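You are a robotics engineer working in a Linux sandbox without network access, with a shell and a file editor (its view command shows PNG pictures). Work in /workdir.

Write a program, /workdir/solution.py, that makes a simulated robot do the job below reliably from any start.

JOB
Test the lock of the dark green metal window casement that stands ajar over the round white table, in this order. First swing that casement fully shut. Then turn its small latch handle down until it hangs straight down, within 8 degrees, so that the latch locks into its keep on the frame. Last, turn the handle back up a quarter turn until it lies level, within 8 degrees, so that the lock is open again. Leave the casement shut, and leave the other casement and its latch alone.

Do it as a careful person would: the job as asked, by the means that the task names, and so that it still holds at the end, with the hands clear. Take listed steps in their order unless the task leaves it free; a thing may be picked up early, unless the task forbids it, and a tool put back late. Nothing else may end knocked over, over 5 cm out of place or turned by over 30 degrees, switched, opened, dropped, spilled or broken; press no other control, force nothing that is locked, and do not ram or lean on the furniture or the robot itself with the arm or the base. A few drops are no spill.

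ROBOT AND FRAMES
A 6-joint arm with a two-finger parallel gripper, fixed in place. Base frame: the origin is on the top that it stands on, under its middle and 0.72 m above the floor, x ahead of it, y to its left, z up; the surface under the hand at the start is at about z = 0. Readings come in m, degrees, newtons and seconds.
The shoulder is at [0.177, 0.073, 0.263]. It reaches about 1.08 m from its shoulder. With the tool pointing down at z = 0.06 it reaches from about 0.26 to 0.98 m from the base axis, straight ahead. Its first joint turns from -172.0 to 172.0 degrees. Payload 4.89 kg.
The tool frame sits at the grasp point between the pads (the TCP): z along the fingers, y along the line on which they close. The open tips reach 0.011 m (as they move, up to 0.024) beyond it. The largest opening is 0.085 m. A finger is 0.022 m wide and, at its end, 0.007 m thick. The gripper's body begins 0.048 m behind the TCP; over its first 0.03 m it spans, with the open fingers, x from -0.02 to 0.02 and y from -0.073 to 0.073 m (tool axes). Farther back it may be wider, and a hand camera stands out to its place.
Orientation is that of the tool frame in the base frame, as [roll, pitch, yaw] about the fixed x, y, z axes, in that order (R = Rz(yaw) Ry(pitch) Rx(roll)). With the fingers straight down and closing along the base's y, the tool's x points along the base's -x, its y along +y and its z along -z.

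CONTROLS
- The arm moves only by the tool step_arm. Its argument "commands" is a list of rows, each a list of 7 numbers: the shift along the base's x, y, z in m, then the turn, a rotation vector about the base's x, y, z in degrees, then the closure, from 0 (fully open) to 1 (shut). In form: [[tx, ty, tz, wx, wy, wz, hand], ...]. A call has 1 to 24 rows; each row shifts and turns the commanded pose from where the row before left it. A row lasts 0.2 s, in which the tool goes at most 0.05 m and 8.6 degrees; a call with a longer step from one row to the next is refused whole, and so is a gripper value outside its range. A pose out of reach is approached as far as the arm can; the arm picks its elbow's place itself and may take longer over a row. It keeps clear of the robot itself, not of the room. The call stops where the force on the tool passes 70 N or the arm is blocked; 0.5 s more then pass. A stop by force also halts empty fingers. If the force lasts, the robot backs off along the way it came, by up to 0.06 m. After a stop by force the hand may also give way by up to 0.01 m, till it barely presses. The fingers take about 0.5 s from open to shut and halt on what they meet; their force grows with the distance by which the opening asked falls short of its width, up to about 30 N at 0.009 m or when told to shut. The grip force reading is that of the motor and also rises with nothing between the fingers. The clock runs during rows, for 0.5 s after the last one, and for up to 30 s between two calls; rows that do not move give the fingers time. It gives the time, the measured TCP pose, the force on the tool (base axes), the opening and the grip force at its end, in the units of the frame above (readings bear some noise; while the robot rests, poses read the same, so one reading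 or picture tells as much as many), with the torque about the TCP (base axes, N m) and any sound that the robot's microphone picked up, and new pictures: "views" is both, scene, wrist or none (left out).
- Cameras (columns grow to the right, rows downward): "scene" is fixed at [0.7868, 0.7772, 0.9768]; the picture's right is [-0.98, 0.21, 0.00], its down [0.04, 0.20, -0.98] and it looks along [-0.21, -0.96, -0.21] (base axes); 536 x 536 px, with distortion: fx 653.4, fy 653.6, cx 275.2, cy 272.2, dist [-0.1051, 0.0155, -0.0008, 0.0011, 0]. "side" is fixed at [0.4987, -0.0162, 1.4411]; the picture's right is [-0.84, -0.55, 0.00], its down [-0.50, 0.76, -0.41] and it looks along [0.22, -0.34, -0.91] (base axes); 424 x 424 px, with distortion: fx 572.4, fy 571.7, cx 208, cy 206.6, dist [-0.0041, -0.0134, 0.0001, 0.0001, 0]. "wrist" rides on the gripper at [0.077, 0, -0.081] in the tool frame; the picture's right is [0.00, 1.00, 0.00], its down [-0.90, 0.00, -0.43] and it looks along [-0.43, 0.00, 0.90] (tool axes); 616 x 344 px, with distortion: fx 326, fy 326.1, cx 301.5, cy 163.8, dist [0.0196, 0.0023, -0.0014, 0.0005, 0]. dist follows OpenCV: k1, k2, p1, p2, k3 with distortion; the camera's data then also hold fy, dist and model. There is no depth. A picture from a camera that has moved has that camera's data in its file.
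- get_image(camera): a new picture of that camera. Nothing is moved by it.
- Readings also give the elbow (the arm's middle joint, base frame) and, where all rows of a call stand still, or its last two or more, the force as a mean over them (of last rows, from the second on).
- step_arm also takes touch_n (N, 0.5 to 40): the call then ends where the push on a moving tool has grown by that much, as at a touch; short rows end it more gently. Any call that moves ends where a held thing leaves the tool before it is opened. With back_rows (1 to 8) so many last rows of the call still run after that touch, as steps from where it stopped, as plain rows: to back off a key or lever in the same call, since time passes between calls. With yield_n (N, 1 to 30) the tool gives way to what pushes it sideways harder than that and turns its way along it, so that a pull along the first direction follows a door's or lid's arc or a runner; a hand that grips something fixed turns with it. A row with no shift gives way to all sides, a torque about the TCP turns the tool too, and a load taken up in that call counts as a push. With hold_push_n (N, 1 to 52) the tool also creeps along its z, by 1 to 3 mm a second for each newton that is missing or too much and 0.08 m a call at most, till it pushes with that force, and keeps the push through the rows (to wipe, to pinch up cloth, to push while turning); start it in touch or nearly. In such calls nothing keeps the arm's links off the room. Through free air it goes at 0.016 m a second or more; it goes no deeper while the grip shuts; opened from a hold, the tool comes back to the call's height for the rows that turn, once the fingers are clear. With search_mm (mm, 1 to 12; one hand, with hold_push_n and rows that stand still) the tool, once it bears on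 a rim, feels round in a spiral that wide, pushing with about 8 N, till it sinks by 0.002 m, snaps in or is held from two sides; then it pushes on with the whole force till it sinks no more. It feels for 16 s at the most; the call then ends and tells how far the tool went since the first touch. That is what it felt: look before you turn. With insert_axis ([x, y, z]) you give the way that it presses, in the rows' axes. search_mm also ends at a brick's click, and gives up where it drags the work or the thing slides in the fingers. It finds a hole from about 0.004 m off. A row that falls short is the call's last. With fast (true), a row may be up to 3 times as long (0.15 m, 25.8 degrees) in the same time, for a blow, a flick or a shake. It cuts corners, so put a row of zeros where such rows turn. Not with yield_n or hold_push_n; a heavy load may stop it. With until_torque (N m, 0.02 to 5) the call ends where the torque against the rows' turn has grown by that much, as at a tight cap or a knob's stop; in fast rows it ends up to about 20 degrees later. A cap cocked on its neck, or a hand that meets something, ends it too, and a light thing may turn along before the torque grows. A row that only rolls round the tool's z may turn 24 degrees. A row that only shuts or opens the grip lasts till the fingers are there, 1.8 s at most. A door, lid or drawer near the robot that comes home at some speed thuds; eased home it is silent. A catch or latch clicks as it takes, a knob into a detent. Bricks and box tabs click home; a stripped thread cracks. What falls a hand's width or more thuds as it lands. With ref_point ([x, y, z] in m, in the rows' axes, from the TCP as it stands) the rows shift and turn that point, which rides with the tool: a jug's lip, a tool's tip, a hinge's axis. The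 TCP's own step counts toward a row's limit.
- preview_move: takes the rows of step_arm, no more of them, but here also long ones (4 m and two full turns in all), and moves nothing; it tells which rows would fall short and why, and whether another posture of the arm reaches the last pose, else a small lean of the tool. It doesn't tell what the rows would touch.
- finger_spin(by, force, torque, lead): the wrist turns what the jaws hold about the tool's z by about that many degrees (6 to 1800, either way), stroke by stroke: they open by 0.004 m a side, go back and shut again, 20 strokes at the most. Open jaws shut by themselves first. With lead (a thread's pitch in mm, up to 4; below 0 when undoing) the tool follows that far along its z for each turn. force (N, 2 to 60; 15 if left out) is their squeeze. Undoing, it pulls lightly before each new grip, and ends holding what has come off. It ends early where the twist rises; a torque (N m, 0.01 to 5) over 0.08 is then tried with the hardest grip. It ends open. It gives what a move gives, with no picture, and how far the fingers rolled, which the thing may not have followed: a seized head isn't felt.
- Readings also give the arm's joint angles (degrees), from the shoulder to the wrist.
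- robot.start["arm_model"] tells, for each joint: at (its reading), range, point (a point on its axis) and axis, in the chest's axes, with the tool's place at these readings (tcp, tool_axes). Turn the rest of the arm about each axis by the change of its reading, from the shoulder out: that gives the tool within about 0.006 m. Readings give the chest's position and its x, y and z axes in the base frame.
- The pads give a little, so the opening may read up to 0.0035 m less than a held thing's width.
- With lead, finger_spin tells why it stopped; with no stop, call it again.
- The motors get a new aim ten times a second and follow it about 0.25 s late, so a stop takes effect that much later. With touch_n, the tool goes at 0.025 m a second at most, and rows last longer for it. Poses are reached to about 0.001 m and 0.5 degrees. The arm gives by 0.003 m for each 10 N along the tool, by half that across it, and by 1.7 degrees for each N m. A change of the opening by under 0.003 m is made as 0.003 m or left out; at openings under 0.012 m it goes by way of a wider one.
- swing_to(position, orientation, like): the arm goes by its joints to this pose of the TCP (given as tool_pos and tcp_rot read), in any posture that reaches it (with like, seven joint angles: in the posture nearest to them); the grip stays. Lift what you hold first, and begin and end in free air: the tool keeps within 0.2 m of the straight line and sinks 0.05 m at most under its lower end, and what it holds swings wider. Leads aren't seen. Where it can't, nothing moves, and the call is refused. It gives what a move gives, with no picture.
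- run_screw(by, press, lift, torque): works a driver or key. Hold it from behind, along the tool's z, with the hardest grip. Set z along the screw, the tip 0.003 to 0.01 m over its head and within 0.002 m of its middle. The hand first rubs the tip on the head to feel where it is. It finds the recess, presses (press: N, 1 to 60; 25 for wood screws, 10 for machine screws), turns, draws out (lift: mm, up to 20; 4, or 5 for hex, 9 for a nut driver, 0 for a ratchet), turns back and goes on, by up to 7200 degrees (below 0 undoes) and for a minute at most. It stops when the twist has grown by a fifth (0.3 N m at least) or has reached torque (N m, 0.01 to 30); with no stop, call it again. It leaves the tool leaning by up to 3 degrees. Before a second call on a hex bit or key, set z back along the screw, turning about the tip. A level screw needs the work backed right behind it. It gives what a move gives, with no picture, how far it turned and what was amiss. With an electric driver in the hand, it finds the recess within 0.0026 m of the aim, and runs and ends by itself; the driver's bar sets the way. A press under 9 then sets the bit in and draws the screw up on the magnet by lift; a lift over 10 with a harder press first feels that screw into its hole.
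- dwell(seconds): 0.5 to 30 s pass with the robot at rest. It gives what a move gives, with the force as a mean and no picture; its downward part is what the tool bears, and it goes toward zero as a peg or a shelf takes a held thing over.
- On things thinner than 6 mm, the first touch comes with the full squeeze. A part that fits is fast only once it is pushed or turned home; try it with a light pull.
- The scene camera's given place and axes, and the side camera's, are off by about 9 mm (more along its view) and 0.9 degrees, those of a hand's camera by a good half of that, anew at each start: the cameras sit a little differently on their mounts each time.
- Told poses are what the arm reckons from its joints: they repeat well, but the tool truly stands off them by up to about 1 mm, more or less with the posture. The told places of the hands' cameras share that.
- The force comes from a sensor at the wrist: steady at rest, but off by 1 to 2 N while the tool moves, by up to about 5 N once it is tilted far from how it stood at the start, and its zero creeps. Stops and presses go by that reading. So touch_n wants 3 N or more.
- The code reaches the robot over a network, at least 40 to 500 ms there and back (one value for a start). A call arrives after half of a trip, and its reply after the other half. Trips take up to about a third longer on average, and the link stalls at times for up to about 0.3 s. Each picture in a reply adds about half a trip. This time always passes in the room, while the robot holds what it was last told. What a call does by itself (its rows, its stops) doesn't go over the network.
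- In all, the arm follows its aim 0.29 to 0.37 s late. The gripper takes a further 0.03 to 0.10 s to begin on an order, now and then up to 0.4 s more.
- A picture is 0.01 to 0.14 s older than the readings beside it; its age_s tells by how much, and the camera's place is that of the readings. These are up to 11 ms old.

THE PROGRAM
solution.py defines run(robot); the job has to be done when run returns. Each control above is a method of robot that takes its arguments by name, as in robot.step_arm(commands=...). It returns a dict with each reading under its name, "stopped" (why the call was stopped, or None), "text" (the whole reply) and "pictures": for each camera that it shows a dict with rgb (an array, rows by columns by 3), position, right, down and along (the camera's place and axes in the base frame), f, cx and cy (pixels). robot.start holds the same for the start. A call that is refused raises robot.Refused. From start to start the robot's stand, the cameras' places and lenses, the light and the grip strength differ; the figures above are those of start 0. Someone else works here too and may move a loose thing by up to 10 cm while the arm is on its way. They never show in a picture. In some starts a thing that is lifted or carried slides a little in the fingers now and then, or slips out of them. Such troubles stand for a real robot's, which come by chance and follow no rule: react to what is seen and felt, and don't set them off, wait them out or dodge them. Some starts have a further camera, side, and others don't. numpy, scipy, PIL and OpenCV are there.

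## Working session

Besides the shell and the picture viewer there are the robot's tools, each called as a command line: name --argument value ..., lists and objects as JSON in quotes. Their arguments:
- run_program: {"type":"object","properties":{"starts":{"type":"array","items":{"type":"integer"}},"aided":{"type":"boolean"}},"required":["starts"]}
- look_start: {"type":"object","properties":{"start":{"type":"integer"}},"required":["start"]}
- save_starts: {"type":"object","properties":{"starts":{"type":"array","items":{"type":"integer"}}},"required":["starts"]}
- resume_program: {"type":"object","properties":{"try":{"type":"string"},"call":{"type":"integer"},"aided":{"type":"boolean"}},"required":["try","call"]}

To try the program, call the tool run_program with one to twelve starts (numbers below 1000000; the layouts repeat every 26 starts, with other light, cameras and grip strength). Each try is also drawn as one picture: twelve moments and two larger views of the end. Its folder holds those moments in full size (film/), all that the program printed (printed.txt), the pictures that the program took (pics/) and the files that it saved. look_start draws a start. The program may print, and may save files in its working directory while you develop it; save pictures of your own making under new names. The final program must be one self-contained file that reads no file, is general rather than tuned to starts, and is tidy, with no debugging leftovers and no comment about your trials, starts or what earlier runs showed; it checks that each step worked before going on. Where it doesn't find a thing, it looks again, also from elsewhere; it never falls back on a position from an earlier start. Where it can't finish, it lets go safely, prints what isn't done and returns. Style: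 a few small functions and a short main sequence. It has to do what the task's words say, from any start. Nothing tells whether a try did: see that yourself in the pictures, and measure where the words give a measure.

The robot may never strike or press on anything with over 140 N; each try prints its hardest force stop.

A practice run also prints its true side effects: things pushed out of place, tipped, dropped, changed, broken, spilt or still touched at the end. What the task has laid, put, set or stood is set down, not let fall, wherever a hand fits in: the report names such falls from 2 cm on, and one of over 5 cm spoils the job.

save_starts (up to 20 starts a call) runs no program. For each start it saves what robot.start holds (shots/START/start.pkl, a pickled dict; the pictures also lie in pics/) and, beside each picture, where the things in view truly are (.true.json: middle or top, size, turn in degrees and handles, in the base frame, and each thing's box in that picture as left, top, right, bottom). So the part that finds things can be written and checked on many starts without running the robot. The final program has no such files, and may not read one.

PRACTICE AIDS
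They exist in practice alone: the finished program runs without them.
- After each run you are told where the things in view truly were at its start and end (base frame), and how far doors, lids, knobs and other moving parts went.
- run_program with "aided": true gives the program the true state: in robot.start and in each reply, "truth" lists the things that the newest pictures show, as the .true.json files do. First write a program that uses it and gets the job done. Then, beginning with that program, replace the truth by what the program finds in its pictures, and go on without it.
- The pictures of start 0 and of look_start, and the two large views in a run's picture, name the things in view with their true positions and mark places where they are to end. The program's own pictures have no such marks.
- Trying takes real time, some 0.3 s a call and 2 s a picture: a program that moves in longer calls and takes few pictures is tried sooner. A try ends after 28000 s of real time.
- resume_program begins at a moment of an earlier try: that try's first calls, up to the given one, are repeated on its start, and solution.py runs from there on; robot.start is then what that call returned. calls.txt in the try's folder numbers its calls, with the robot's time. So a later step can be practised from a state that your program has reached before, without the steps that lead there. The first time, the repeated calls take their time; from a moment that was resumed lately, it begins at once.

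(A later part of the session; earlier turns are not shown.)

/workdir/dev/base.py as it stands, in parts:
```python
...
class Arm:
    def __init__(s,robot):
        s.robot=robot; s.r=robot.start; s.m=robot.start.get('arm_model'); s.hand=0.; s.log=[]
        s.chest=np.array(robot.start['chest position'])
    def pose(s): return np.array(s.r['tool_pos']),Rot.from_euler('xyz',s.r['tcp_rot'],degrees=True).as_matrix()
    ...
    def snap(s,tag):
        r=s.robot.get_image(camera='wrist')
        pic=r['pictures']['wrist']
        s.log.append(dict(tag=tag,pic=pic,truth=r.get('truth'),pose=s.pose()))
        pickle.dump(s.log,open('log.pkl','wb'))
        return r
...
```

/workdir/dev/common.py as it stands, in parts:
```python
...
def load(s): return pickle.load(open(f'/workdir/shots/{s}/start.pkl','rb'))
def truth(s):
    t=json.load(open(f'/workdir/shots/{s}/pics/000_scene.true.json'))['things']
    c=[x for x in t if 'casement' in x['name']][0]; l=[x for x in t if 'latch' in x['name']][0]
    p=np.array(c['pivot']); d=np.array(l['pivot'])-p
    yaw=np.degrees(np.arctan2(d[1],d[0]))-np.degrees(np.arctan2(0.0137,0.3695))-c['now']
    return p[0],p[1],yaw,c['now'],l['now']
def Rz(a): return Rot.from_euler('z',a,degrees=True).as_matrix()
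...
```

View /workdir/pics/z.png

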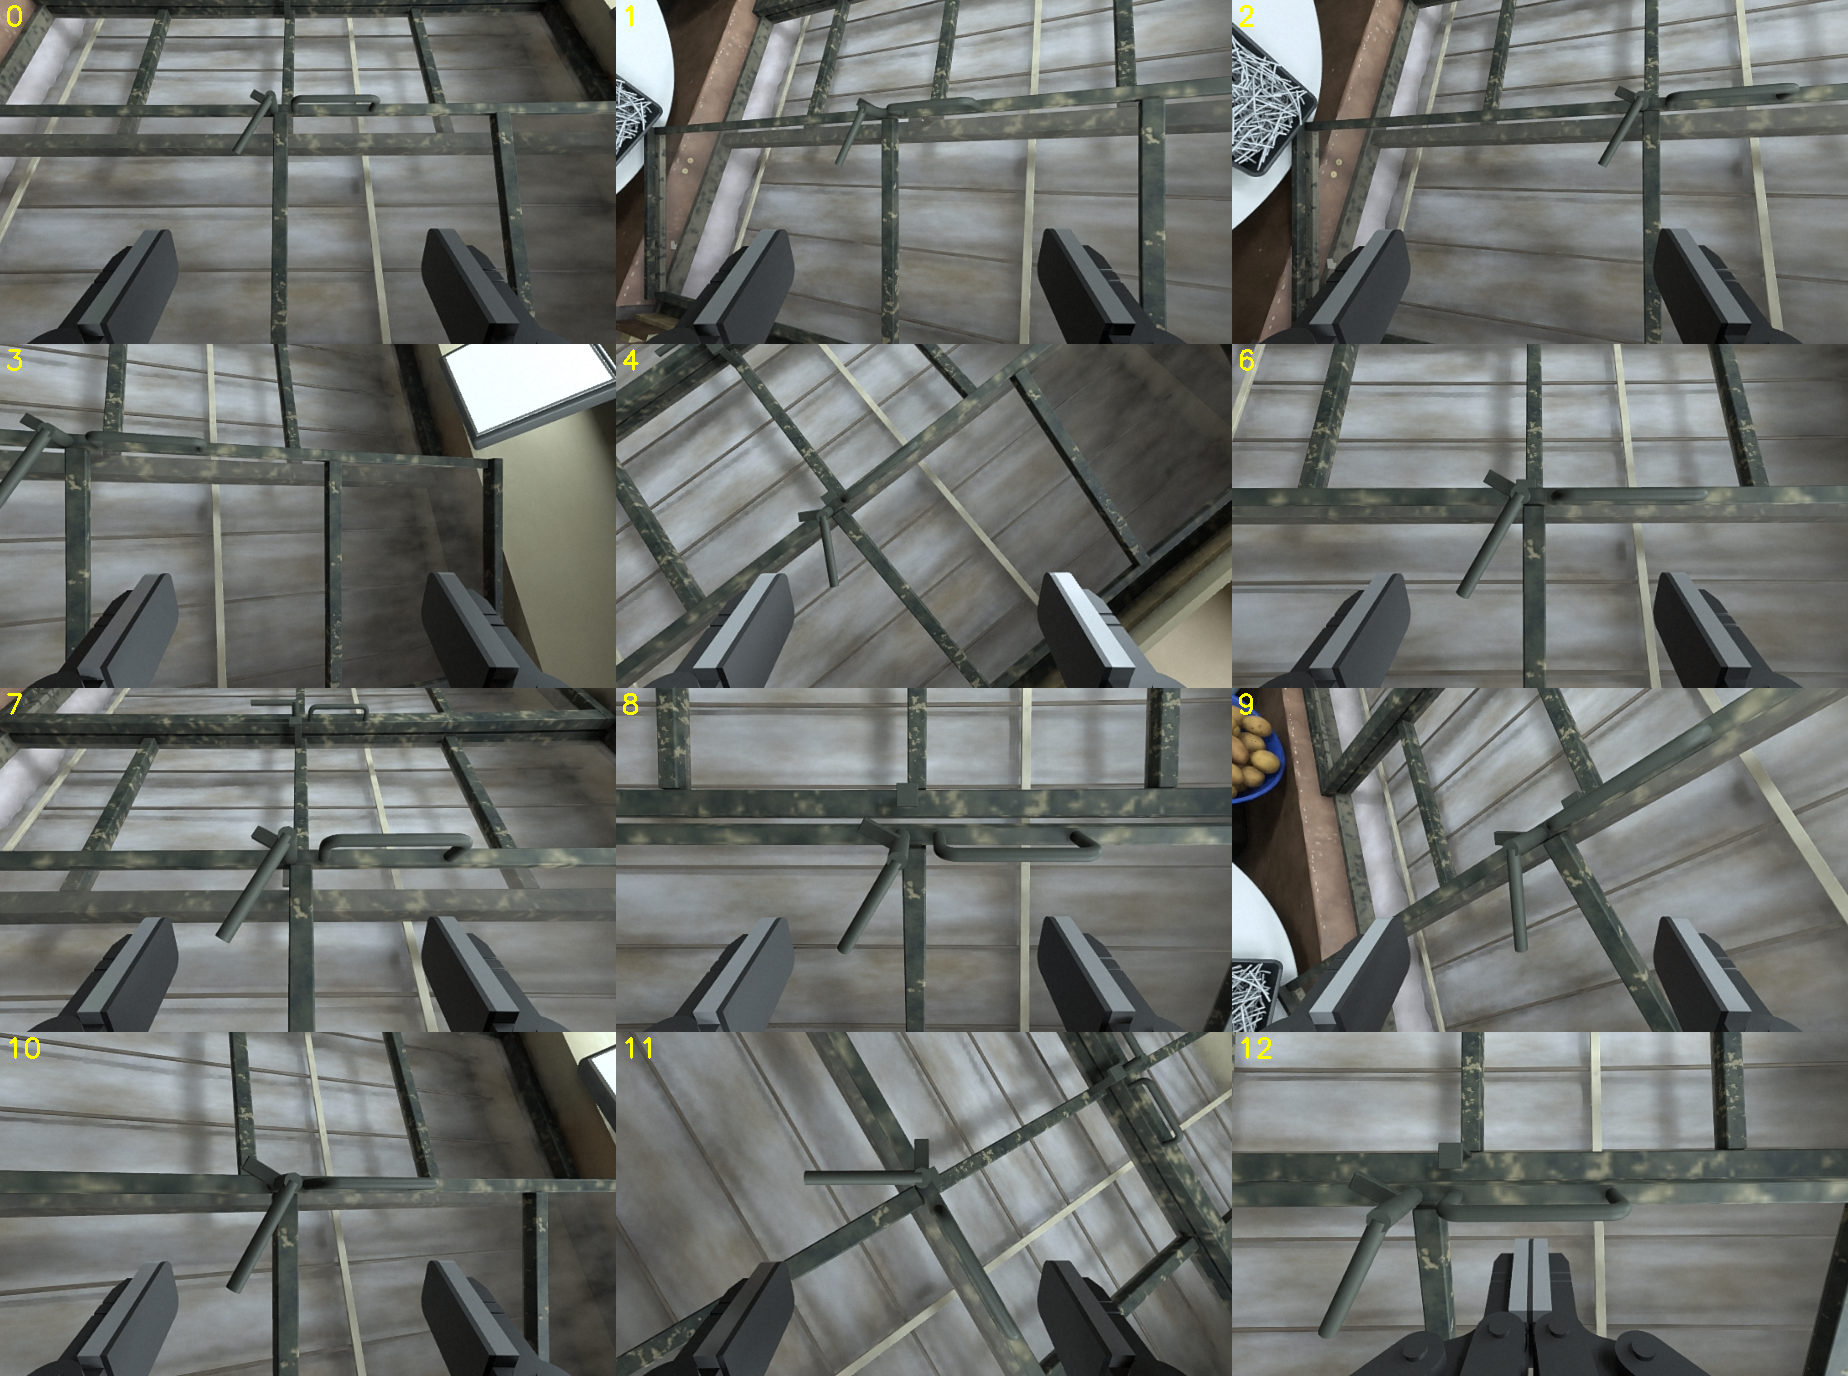

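View /workdir/pics/z2.png

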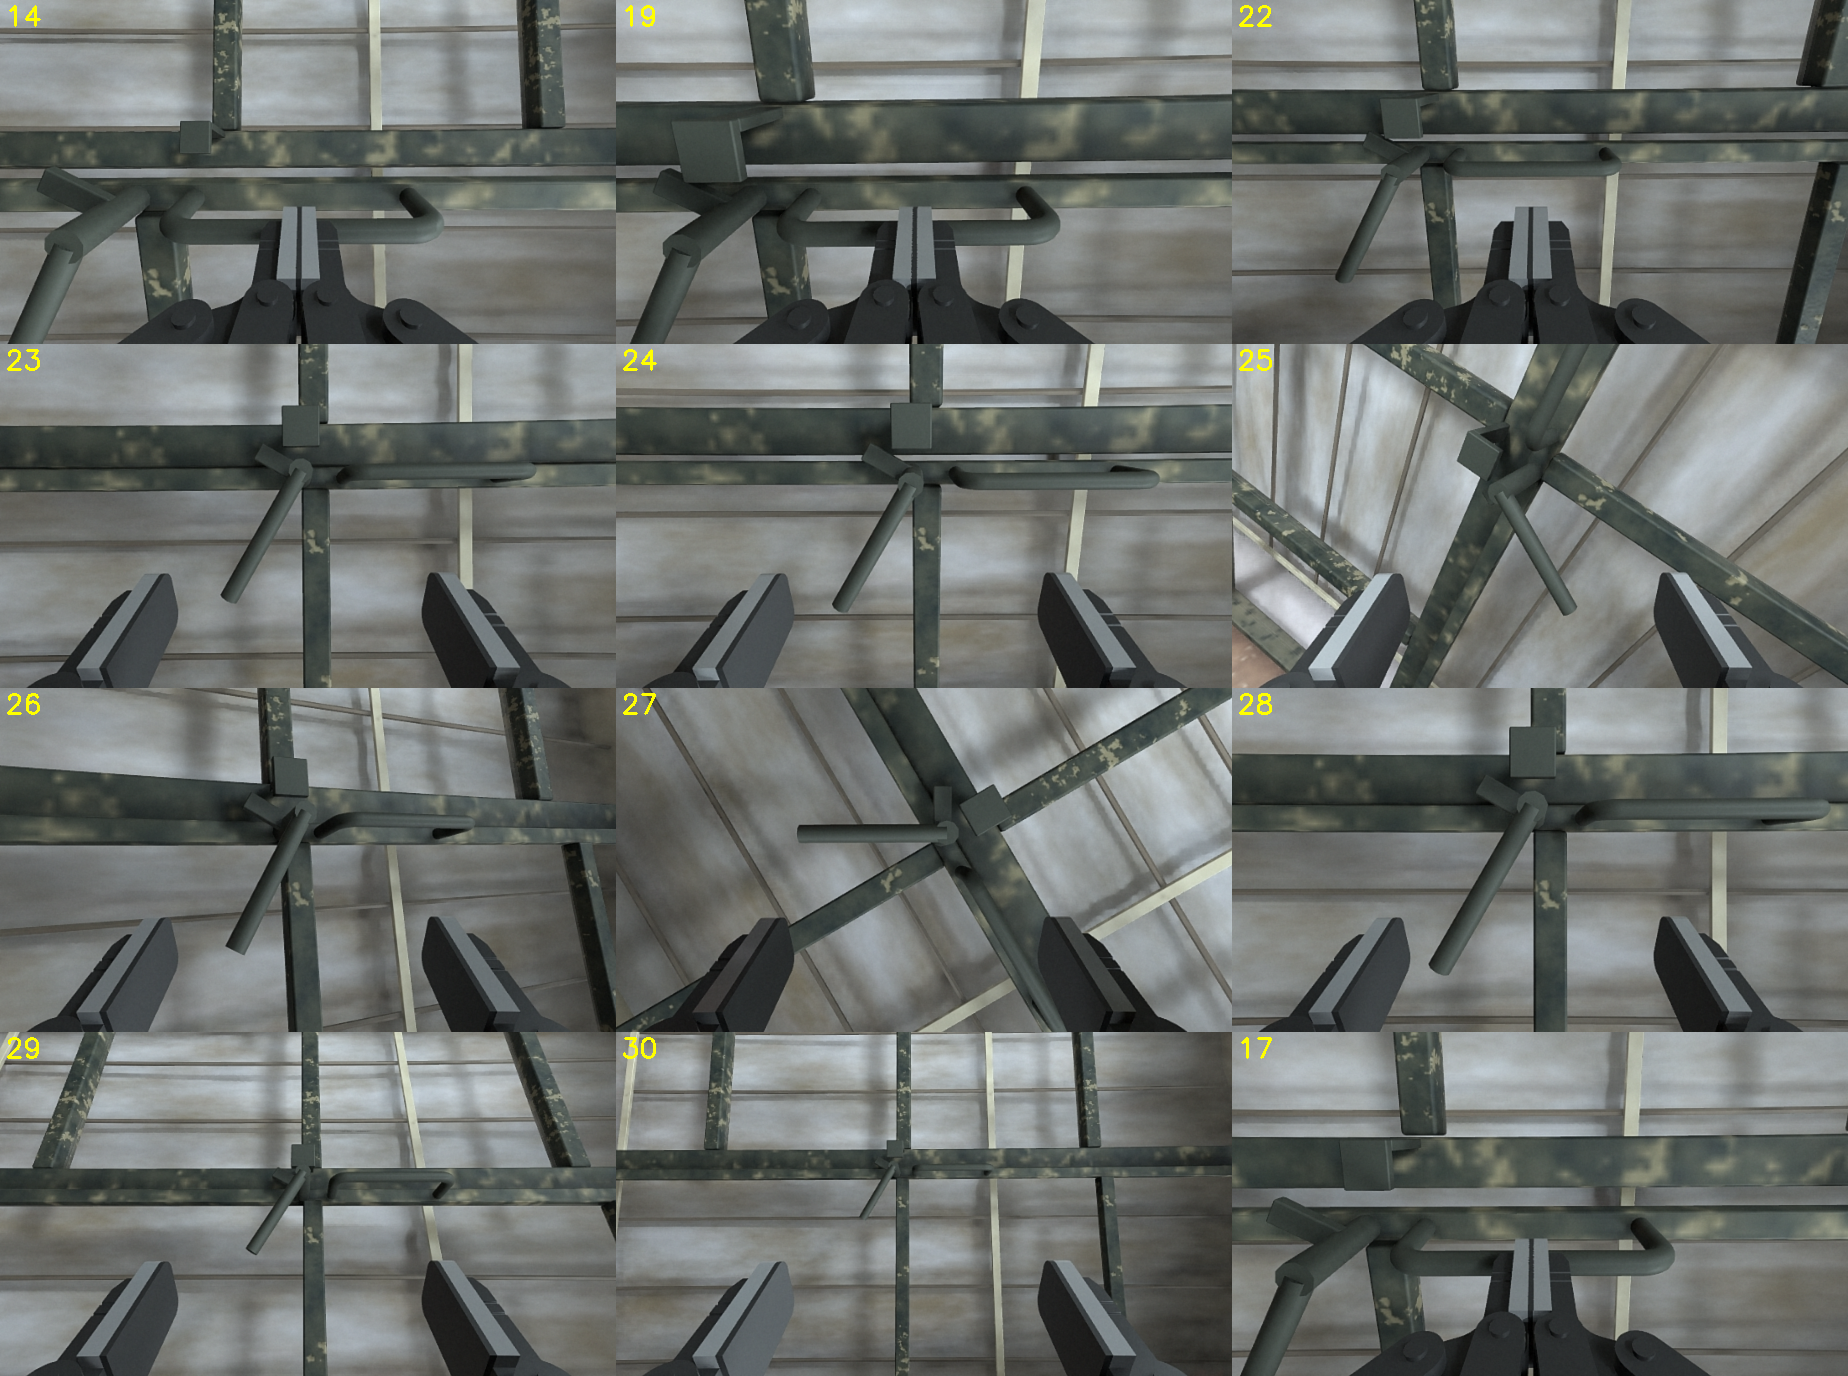

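```bash
cd /workdir/dev; cat > rect.py <<'EOF'
from common import *
L=pickle.load(open('../runs/003_start0/log.pkl','rb'))
def proj(p,P):
    Q=(P-p['position'])@np.array([p['right'],p['down'],p['along']]).T
    x,y=Q[...,0]/Q[...,2],Q[...,1]/Q[...,2]; k1,k2,p1,p2,k3=p['dist']; r2=x*x+y*y; g=1+k1*r2+k2*r2**2
    uv=np.stack([p['f']*(x*g+2*p1*x*y+p2*(r2+2*x*x))+p['cx'],p['fy']*(y*g+p1*(r2+2*y*y)+2*p2*x*y)+p['cy']],-1)
    uv[(Q[...,2]<0.02)|(r2>2)]=-10
    return uv
def rect(p,x,y,yaw,n):
    u,z=np.meshgrid(np.arange(0.95,-0.1,-0.002),np.arange(1.35,-0.1,-0.002))
    P=np.stack([u,u*0+n,z],-1)@Rz(yaw).T+[x,y,0]
    uv=proj(p,P).astype(np.float32)
    im=cv2.remap(np.ascontiguousarray(p['rgb'][...,::-1]),uv[...,0],uv[...,1],cv2.INTER_LINEAR)
    for k in np.arange(0,0.95,0.1):
        c=int(round((0.95-k)/0.002)); im[::6,c]=(0,255,255); cv2.putText(im,f'{k:.1f}',(c-10,12),0,0.4,(0,255,255),1)
    for k in np.arange(0,1.35,0.1):
        c=int(round((1.35-k)/0.002)); im[c,::6]=(0,255,255); cv2.putText(im,f'{k:.1f}',(0,c),0,0.4,(0,255,255),1)
    return im
if __name__=='__main__':
    a=[rect(L[30]['pic'],.424,-.394,0,-0.03),rect(L[0]['pic'],.424,-.394,0,-0.03),rect(L[7]['pic'],.424,-.394,0,-0.03)]
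    b=[rect(L[2]['pic'],.424,-.394,19.8,-0.02),rect(L[3]['pic'],.424,-.394,19.8,-0.02),rect(load(1)['pictures']['scene'],*truth(1)[:3],-0.03)]
    cv2.imwrite('../pics/z.png',np.vstack([np.hstack(a),np.hstack(b)]))
EOF
python3 rect.py
```

```text
(no output)
```

View /workdir/pics/z.png

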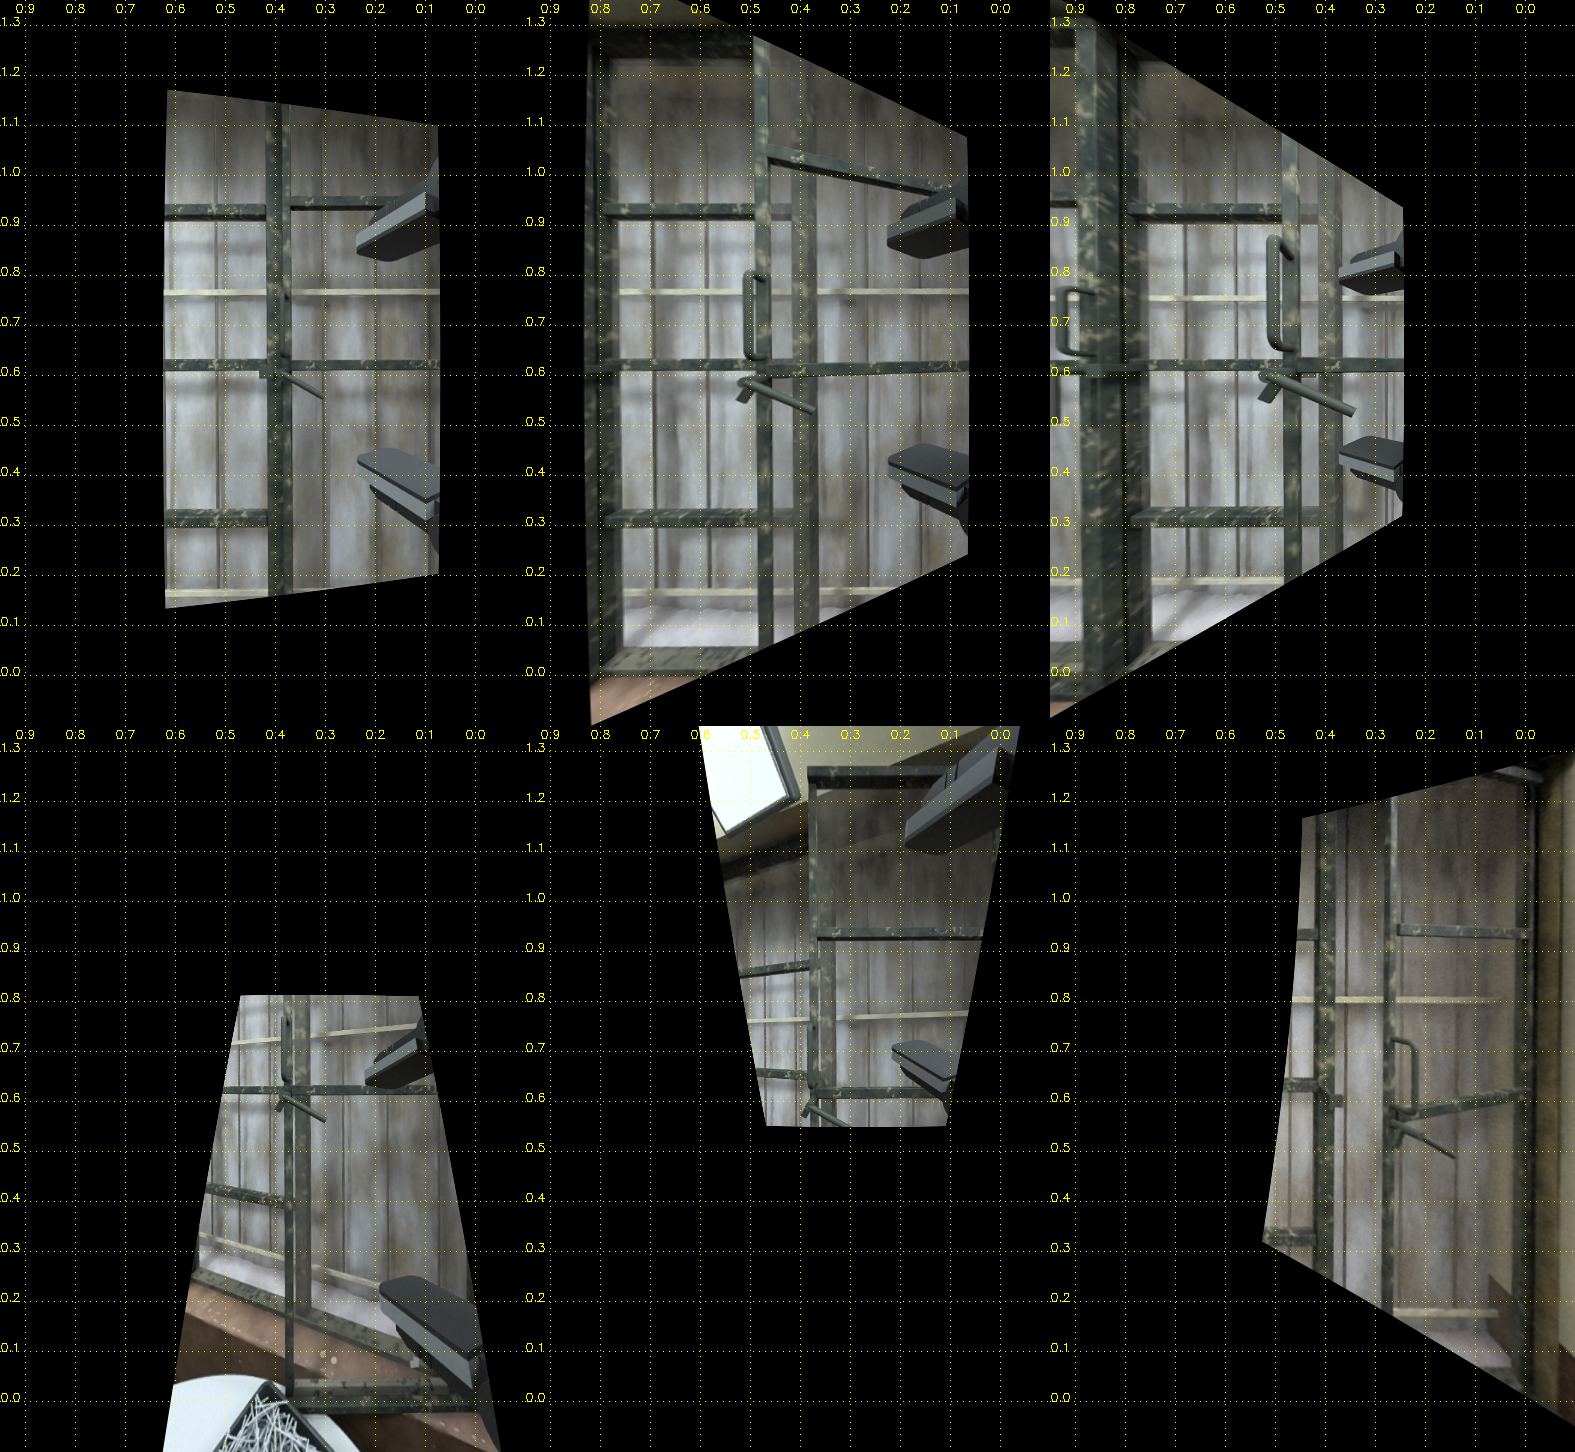

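```bash
cd /workdir/dev; cat > eng.py <<'EOF'
import numpy as np, cv2, pickle
from scipy.spatial.transform import Rotation as Rot
from scipy.ndimage import map_coordinates
def rot(ax,a): return Rot.from_euler(ax,a,degrees=True).as_matrix()
def box(u0,u1,n0,n1,z0,z1):
    return np.array([[u,n,z] for z in (z0,z1) for u,n in ((u0,n0),(u1,n0),(u1,n1),(u0,n1))],float)
def rod(a,b,r,k=16):
    a,b=np.array(a,float),np.array(b,float); d=(b-a)/np.linalg.norm(b-a)
    e=np.roll(np.eye(3)[np.argmax(abs(d))],1); e-=d*(e@d); e/=np.linalg.norm(e)
    t=np.arange(k)*2*np.pi/k
    ring=r*(np.outer(np.cos(t),e)+np.outer(np.sin(t),np.cross(d,e)))
    return np.vstack([a+ring,b+ring])
def faces(V):
    k=len(V)//2; d=V[k]-V[0]
    N=np.vstack([np.cross(np.roll(V[:k],-1,0)-V[:k],d),-d,d])
    return N,np.einsum('ij,ij->i',N,V[list(range(k))+[0,k]])
def outline(V,eye):
    k=len(V)//2; N,c=faces(V); f=N@eye>c
    return [(i,i+k) for i in range(k) if f[i]!=f[(i-1)%k]]+[(i+j*k,(i+1)%k+j*k) for i in range(k) for j in (0,1) if f[i]!=f[k+j]]
def hits(V,eye,rays):
    N,c=faces(V); den=rays@N.T; t=(c-N@eye)/np.where(abs(den)<1e-15,1e-15,den)
    return np.maximum(np.where(den<0,t,-np.inf).max(1),0)<np.where(den>=0,t,np.inf).min(1)
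class Cam:
    def __init__(s,p,mask=None):
        s.p=p; s.eye=np.array(p['position'],float); s.ax=Rot.from_matrix(np.array([p['right'],p['down'],p['along']]).T).as_matrix()
        s.rgb=p['rgb']; s.im=cv2.GaussianBlur(p['rgb'][...,2].astype(np.float32),(0,0),0.6); s.mask=mask
    def pose(s,m): return s.eye+s.ax@m[:3], s.ax@Rot.from_rotvec(m[3:],degrees=True).as_matrix()
    def proj(s,P,m):
        eye,ax=s.pose(m); Q=(P-eye)@ax; p=s.p
        z=np.maximum(Q[...,2],1e-3); x,y=Q[...,0]/z,Q[...,1]/z; k1,k2,p1,p2,k3=p['dist']; r2=np.minimum(x*x+y*y,1.5); g=1+k1*r2+k2*r2**2
        return np.stack([p['f']*(x*g+2*p1*x*y+p2*(r2+2*x*x))+p['cx'],p['fy']*(y*g+p1*(r2+2*y*y)+2*p2*x*y)+p['cy']],-1)
def samples(cam,m,parts,use,gap=7,clear=3):
    eye,ax=cam.pose(m); out=[]; off=np.cumsum([0]+[len(V) for V in parts]); VV=np.vstack(parts)
    for j,V in enumerate(parts):
        if not use[j]: continue
        for a,b in outline(V,eye):
            L=np.linalg.norm(V[b]-V[a]); e=(V[b]-V[a])/L
            dist=np.linalg.norm(V[a]+np.clip((eye-V[a])@e,0,L)*e-eye)
            n=max(1,int(L*cam.p['f']/dist/gap))
            if L*cam.p['f']/dist<1.5: continue
            out+=[(off[j]+a,off[j]+b,(i+.5)/n,j) for i in range(n)]
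    S=np.array(out); A,B,T,J=S[:,0].astype(int),S[:,1].astype(int),S[:,2:3],S[:,3].astype(int)
    P=VV[A]*(1-T)+VV[B]*T; E=VV[B]-VV[A]; E/=np.linalg.norm(E,axis=1)[:,None]
    ray=P-eye; ray/=np.linalg.norm(ray,axis=1)[:,None]
    M=np.cross(ray,E); M/=np.linalg.norm(M,axis=1)[:,None]
    C=np.array([V.mean(0) for V in parts])[J]; M*=-np.sign(np.einsum('ij,ij->i',M,C-eye))[:,None]
    uv=cam.proj(P,m); tan=cam.proj(P+1e-4*E,m)-uv; tan/=np.linalg.norm(tan,axis=1)[:,None]+1e-12
    nrm=tan@np.array([[0,1],[-1,0.]]); nrm*=np.sign(np.einsum('ij,ij->i',nrm,cam.proj(P+1e-4*M,m)-uv))[:,None]
    h,w=cam.im.shape; ok=(uv>6).all(1)&(uv<[w-7,h-7]).all(1)&(ray@ax[:,2]>0.3)
    if cam.mask: ok&=~cam.mask(uv)
    for V in parts:
        for c in (0.7,clear): ok&=~hits(V,eye,ray+M*c/cam.p['f'])
    return dict(A=A[ok],B=B[ok],T=T[ok],J=J[ok],uv=uv[ok],nrm=nrm[ok],tan=tan[ok])
def search(cam,S,reach):
    t=np.arange(-reach-1.5,reach+1.6,0.5); s=np.arange(-2,2.1,1)
    xy=S['uv'][:,None,None]+t[None,:,None,None]*S['nrm'][:,None,None]+s[None,None,:,None]*S['tan'][:,None,None]
    prof=map_coordinates(cam.im,[xy[...,1],xy[...,0]],order=1,mode='nearest').mean(2)
    g=(prof[:,4:]-prof[:,:-4])/(prof.mean(1,keepdims=True)+10); t=t[2:-2]
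    i=(g[:,1:-1]*np.exp(-0.5*(t[1:-1]/reach)**2)).argmax(1)+1; k=np.arange(len(g))
    a,b,c=g[k,i-1],g[k,i],g[k,i+1]
    d=t[i]+0.5*np.clip(0.5*(a-c)/np.minimum(a-2*b+c,-1e-6),-1,1)
    return d,np.clip((b-0.05)/0.2,0,1)*(abs(d)<reach)
EOF
cat > build.py <<'EOF'
from eng import *
import sys,json,os
np.set_printoptions(precision=4,suppress=True,linewidth=200)
D=dict(stile=[.360,.380,-.029,-.017],cb=[-.035,-.015],cbz=[.611,.629,.926,.944],cbu=[.0,.361],
 mull=[.372,.410,-.048,-.034],fb=[-.05,-.025],fbz=[.31,.33,.61,.63,.91,.93],fbu=[.41,.78],
 top=[1.24,1.26],bot=[-.005,.015],post=[.78,.82,-.06,.0],
 pull=[.3704,.0282,.005,.638,.752],spin=[.3698,.61,.007,.04],lever=[.036,.005,.08],tongue=[.034,-.004,.002,.006],keep=[.385,.405,.006,.012,.60,.62],
 mount=[0]*6,win=[0,0,0,0])
if os.path.exists('dims.json'): D.update(json.load(open('dims.json')))
keys=list(D); sizes=[len(D[k]) for k in keys]
def unpack(x): return dict(zip(keys,np.split(x,np.cumsum(sizes)[:-1])))
def model(x,ang,lev):
    d=unpack(x); u,n,r,z0,z1=d['pull']; su,sz,sr,sn=d['spin']; ln,lr,ll=d['lever']; tl,t0,t1,tw=d['tongue']; k=d['keep']
    frame=[box(*d['mull'],0,1.26)]+[box(*d['fbu'],*d['fb'],*d['fbz'][i:i+2]) for i in (0,2,4)]+[box(*d['post'],0,1.26),box(*k),box(k[1]-.003,k[1],-.034,k[2],k[4],k[5])]
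    case=[box(*d['stile'],0,1.26)]+[box(*d['cbu'],*d['cb'],*d['cbz'][i:i+2]) for i in (0,2)]+[box(0,.38,*d['cb'],*d['top']),box(0,.38,*d['cb'],*d['bot']),
        rod((u,n,z0+.01),(u,n,z1-.01),r),rod((u,-.017,z0),(u,n-.01,z0),r),rod((u,-.017,z1),(u,n-.01,z1),r),rod((u,n-.011,z0+.001),(u,n-.001,z0+.011),r),rod((u,n-.011,z1-.001),(u,n-.001,z1-.011),r)]
    latch=[rod((0,-.017,0),(0,sn,0),sr),rod((0,ln,0),(0,ln,-ll),lr),box(0,tl,t0,t1,-tw,tw)]
    case+=[V@rot('y',lev).T+[su,0,sz] for V in latch]
    parts=frame+[V@rot('z',ang).T for V in case]
    w=d['win']
    return [V@rot('z',w[3]).T+np.array([.424,-.394,0])+w[:3] for V in parts]
use=[1,1,1,1,1,1,0, 1,1,1,1,1, 1,1,1,0,0, 1,1,1]
L=pickle.load(open('../runs/003_start0/log.pkl','rb'))
views=[]
for i,e in enumerate(L):
    if i in (5,20,21): continue
    shut=12<=i<=22
    mask=(lambda uv:(uv[:,1]>195)&(abs(uv[:,0]-301)<55)|(uv[:,1]>285)) if shut else (lambda uv:(uv[:,1]>215)&(abs(uv[:,0]-301)>105))
    t=[k['now'] for k in e['truth'] if 'near window casement'==k['name']][0]
    views.append((i,Cam(e['pic'],mask),t,60.))
x0=np.concatenate([D[k] for k in keys]).astype(float); x=x0.copy()
sig=unpack(np.full(len(x),0.01)); sig['mount'][3:]=.6; sig['mount'][:3]=.005; sig['win'][:]=[1e-5,1e-5,1e-5,0.01]; sig=np.concatenate([sig[k] for k in keys])
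def draw(x,sel,name):
    ims=[]
    for i,cam,a,l in views:
        if i not in sel: continue
        S=samples(cam,unpack(x)['mount'],model(x,a,l),use,gap=4); im=cv2.resize(cam.rgb[...,::-1],None,fx=1.5,fy=1.5,interpolation=cv2.INTER_CUBIC)
        for p in S['uv']: cv2.circle(im,tuple(np.round(((p+.5)*1.5-.5)*16).astype(int)),12,(0,0,255),-1,cv2.LINE_AA,4)
        ims.append(im)
    cv2.imwrite(name,np.vstack([np.hstack(ims[i:i+2]) for i in range(0,len(ims),2)]))
for reach in eval(sys.argv[1]):
    obs=[]
    for i,cam,a,l in views:
        S=samples(cam,unpack(x)['mount'],model(x,a,l),use); d,w=search(cam,S,reach); obs.append((S,d,w))
    def res(x):
        out=[]; cache={}
        for (i,cam,a,l),(S,d,w) in zip(views,obs):
            if (a,l) not in cache: cache[a,l]=np.vstack(model(x,a,l))
            VV=cache[a,l]; P=VV[S['A']]*(1-S['T'])+VV[S['B']]*S['T']
            out.append(np.einsum('ij,ij->i',cam.proj(P,unpack(x)['mount'])-S['uv'],S['nrm'])-d)
        return np.concatenate(out)
    r=res(x); w=np.concatenate([o[2] for o in obs]); Jm=np.stack([(res(x+np.eye(len(x))[k]*1e-5)-r)/1e-5 for k in range(len(x))],1)
    dx=np.zeros(len(x))
    for it in range(8):
        e=r+Jm@dx; ww=w/(1+(e/(0.25*reach))**2)*0.1
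        dx=np.linalg.solve(Jm.T@(Jm*ww[:,None])+np.diag(sig**-2.),-Jm.T@(ww*r)-(x-x0)*sig**-2.)
    x+=dx; print(reach,len(r),w.mean(),np.median(abs(e[w>.5])))
for k,v in unpack(x).items(): print(k,v)
json.dump({k:list(v) for k,v in unpack(x).items()},open('dims.json','w'))
draw(x,(0,2,7,8,14,25),'../pics/z.png')
EOF
rm -f dims.json; time python3 build.py "[12,12,8,8,5,5,3,3]"
```

```text
12 9094 0.88890517 0.23382985743626827
12 10768 0.9392097 0.22149206767035903
8 10748 0.9279444 0.20525560534532034
8 10759 0.9283797 0.20556712921967368
5 10755 0.92004335 0.19656682315470436
5 10763 0.919014 0.194158052189624
3 10761 0.911621 0.1856772192623435
3 10762 0.91166747 0.18611982118624376
stile [ 0.3624  0.3784 -0.0221 -0.0134]
cb [-0.023  -0.0077]
cbz [0.6108 0.6305 0.9217 0.9231]
cbu [-0.      0.3615]
mull [ 0.3815  0.4154 -0.0612 -0.0343]
fb [-0.0603 -0.036 ]
fbz [0.2938 0.3177 0.609  0.6325 0.9197 0.9429]
fbu [0.41 0.78]
top [1.224  1.2501]
bot [-0.0055  0.0217]
post [ 0.7915  0.8232 -0.06   -0.0001]
pull [0.3703 0.0279 0.005  0.6409 0.751 ]
spin [0.3704 0.6108 0.0069 0.0397]
lever [0.0355 0.0055 0.0851]
tongue [0.0327 0.0042 0.01   0.0057]
keep [0.3884 0.4144 0.0119 0.017  0.5988 0.6225]
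mount [ 0.0012 -0.0001  0.0046 -0.2801 -0.1984  0.2807]
win [ 0.     -0.     -0.      0.0003]
real	0m11.023s
user	0m11.791s
sys	0m0.228s
```

View /workdir/pics/z.png

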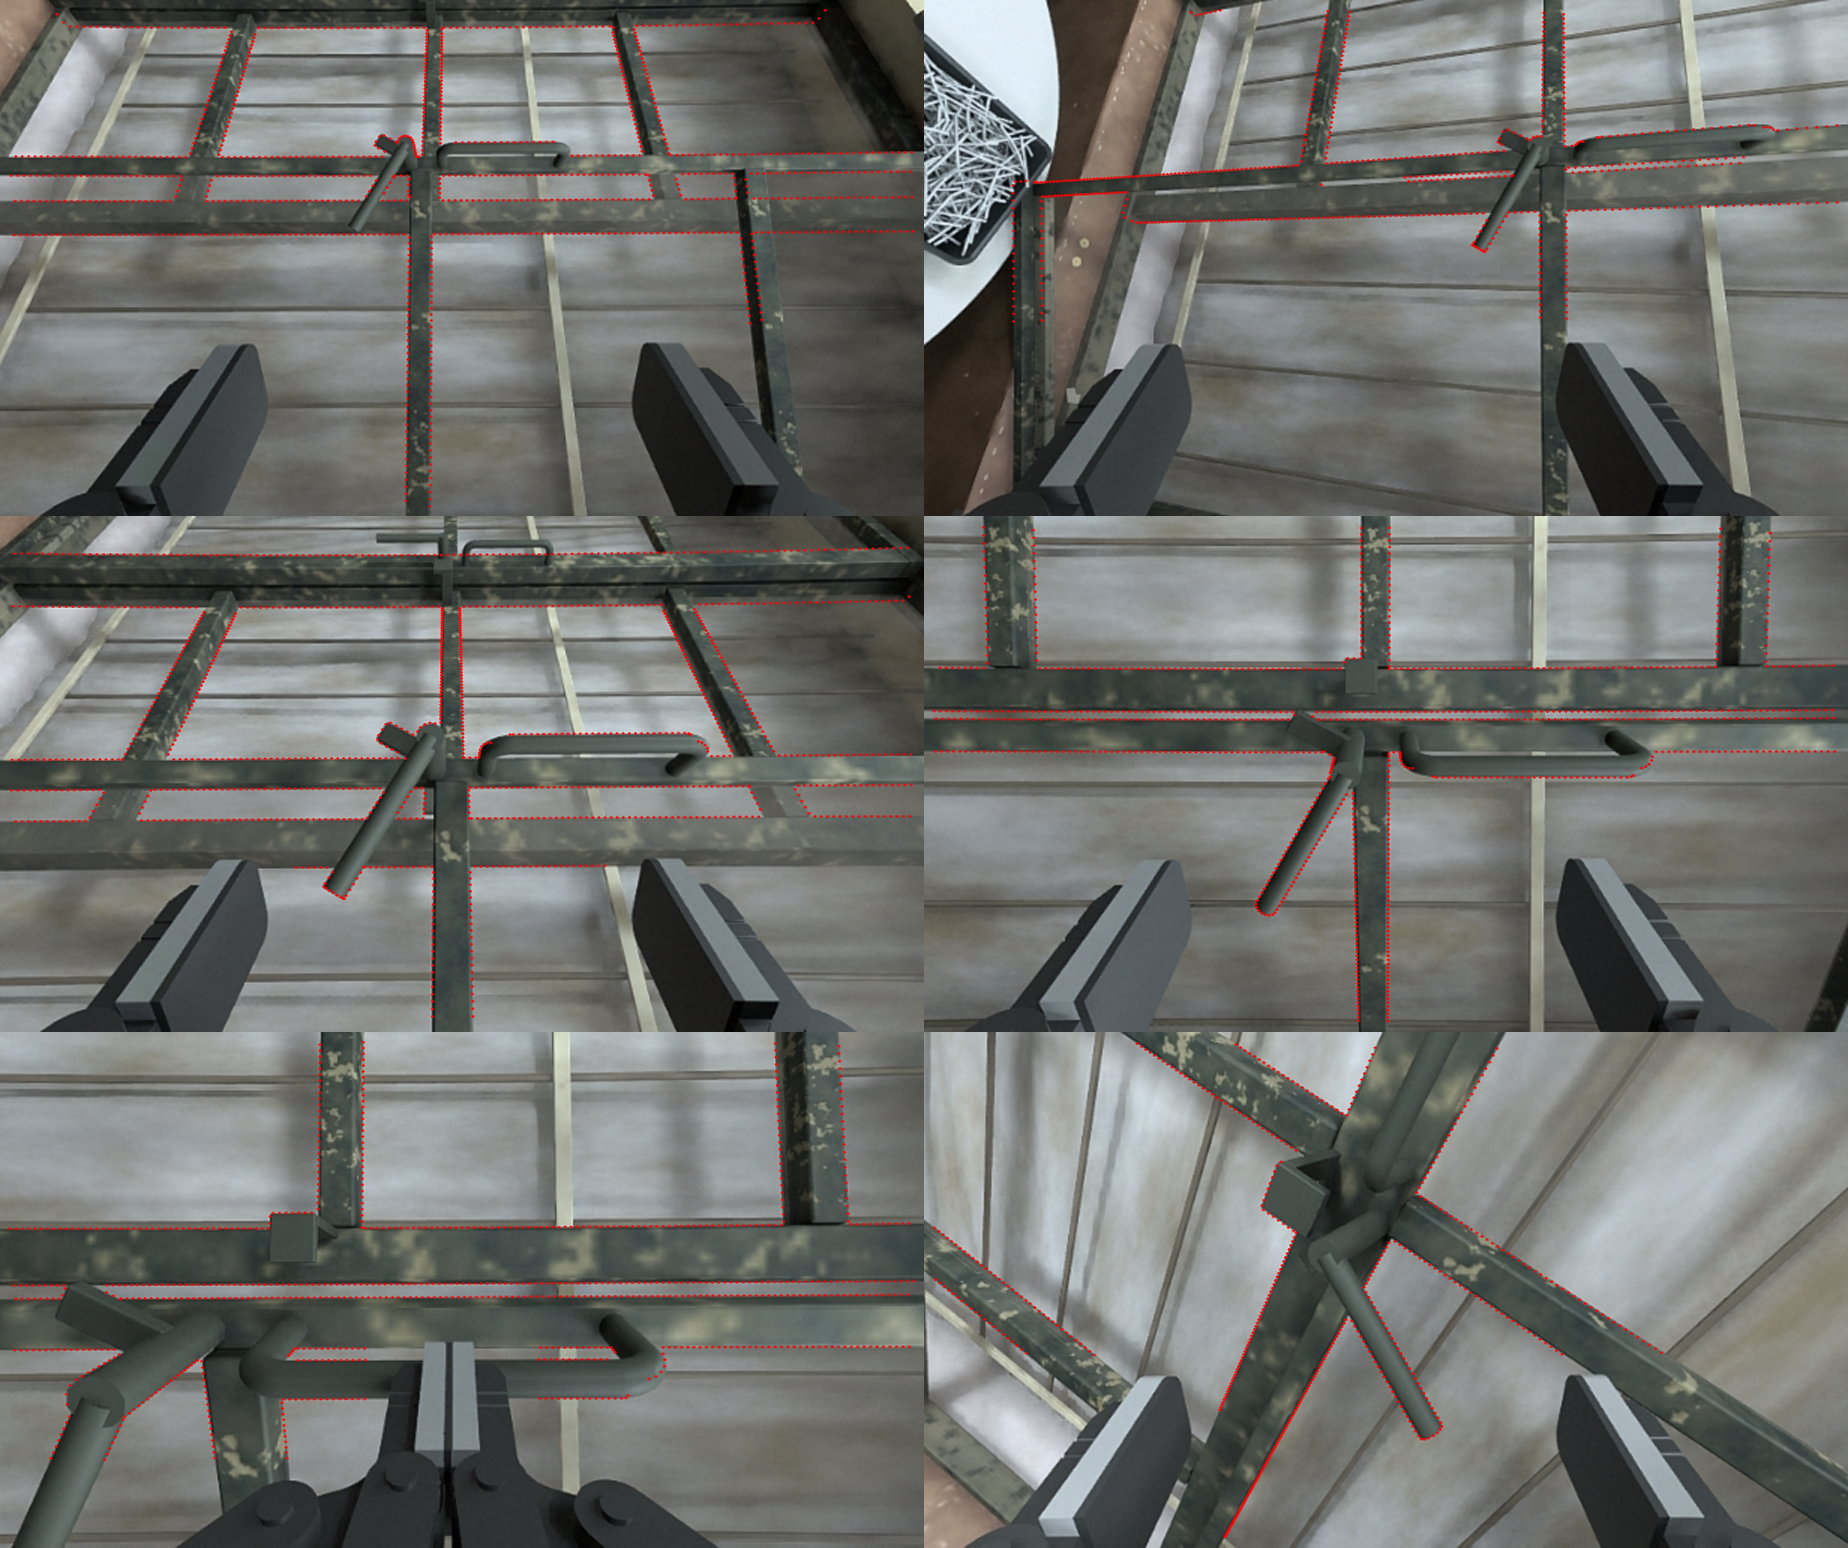

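```bash
cd /workdir/dev; python3 - <<'EOF'
import json
d=json.load(open('dims.json')); d['cbz'][2:]=[.922,.942]; d['post']=[.79,.87,-.06,-.01]; json.dump(d,open('dims.json','w'))
EOF
python3 build.py "[4,3,3]"
cat > col.py <<'EOF'
from common import *
ims=[]
for s,c in ((4,'scene'),(10,'scene'),(18,'scene'),(19,'scene'),(1,'side'),(14,'side'),(7,'wrist'),(11,'wrist')):
    im=load(s)['pictures'][c]['rgb'].astype(np.float32); g=np.log(cv2.GaussianBlur(im,(0,0),1.5)+8)
    ch=g[...,1]-g[...,0]; ch-=np.median(ch)
    a=cv2.resize(im[...,::-1].astype(np.uint8),(450,450)); b=cv2.resize(np.clip(128+ch*600,0,255).astype(np.uint8),(450,450))
    ims.append(np.hstack([a,cv2.cvtColor(b,cv2.COLOR_GRAY2BGR)]))
cv2.imwrite('../pics/z.png',np.vstack([np.hstack(ims[i:i+2]) for i in range(0,8,2)]))
EOF
python3 col.py
```

```text
4 10725 0.90400475 0.18565458504718846
3 10717 0.90037113 0.18195954801070818
3 10713 0.9002485 0.1811429176429386
stile [ 0.3624  0.3784 -0.0222 -0.0134]
cb [-0.0227 -0.0078]
cbz [0.6108 0.6306 0.9215 0.9406]
cbu [-0.      0.3616]
mull [ 0.3815  0.4154 -0.0614 -0.0344]
fb [-0.0605 -0.0361]
fbz [0.2936 0.3176 0.609  0.6325 0.9198 0.9431]
fbu [0.41 0.78]
top [1.2227 1.25  ]
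bot [-0.0057  0.0263]
post [ 0.7935  0.8683 -0.0616 -0.0054]
pull [0.3703 0.0279 0.005  0.6409 0.751 ]
spin [0.3704 0.6108 0.0069 0.0397]
lever [0.0355 0.0055 0.0851]
tongue [0.0327 0.0043 0.0101 0.0057]
keep [0.3884 0.4144 0.0124 0.0171 0.5988 0.6227]
mount [ 0.0012 -0.0002  0.0046 -0.2861 -0.1963  0.2814]
win [ 0.     -0.     -0.      0.0005]
```

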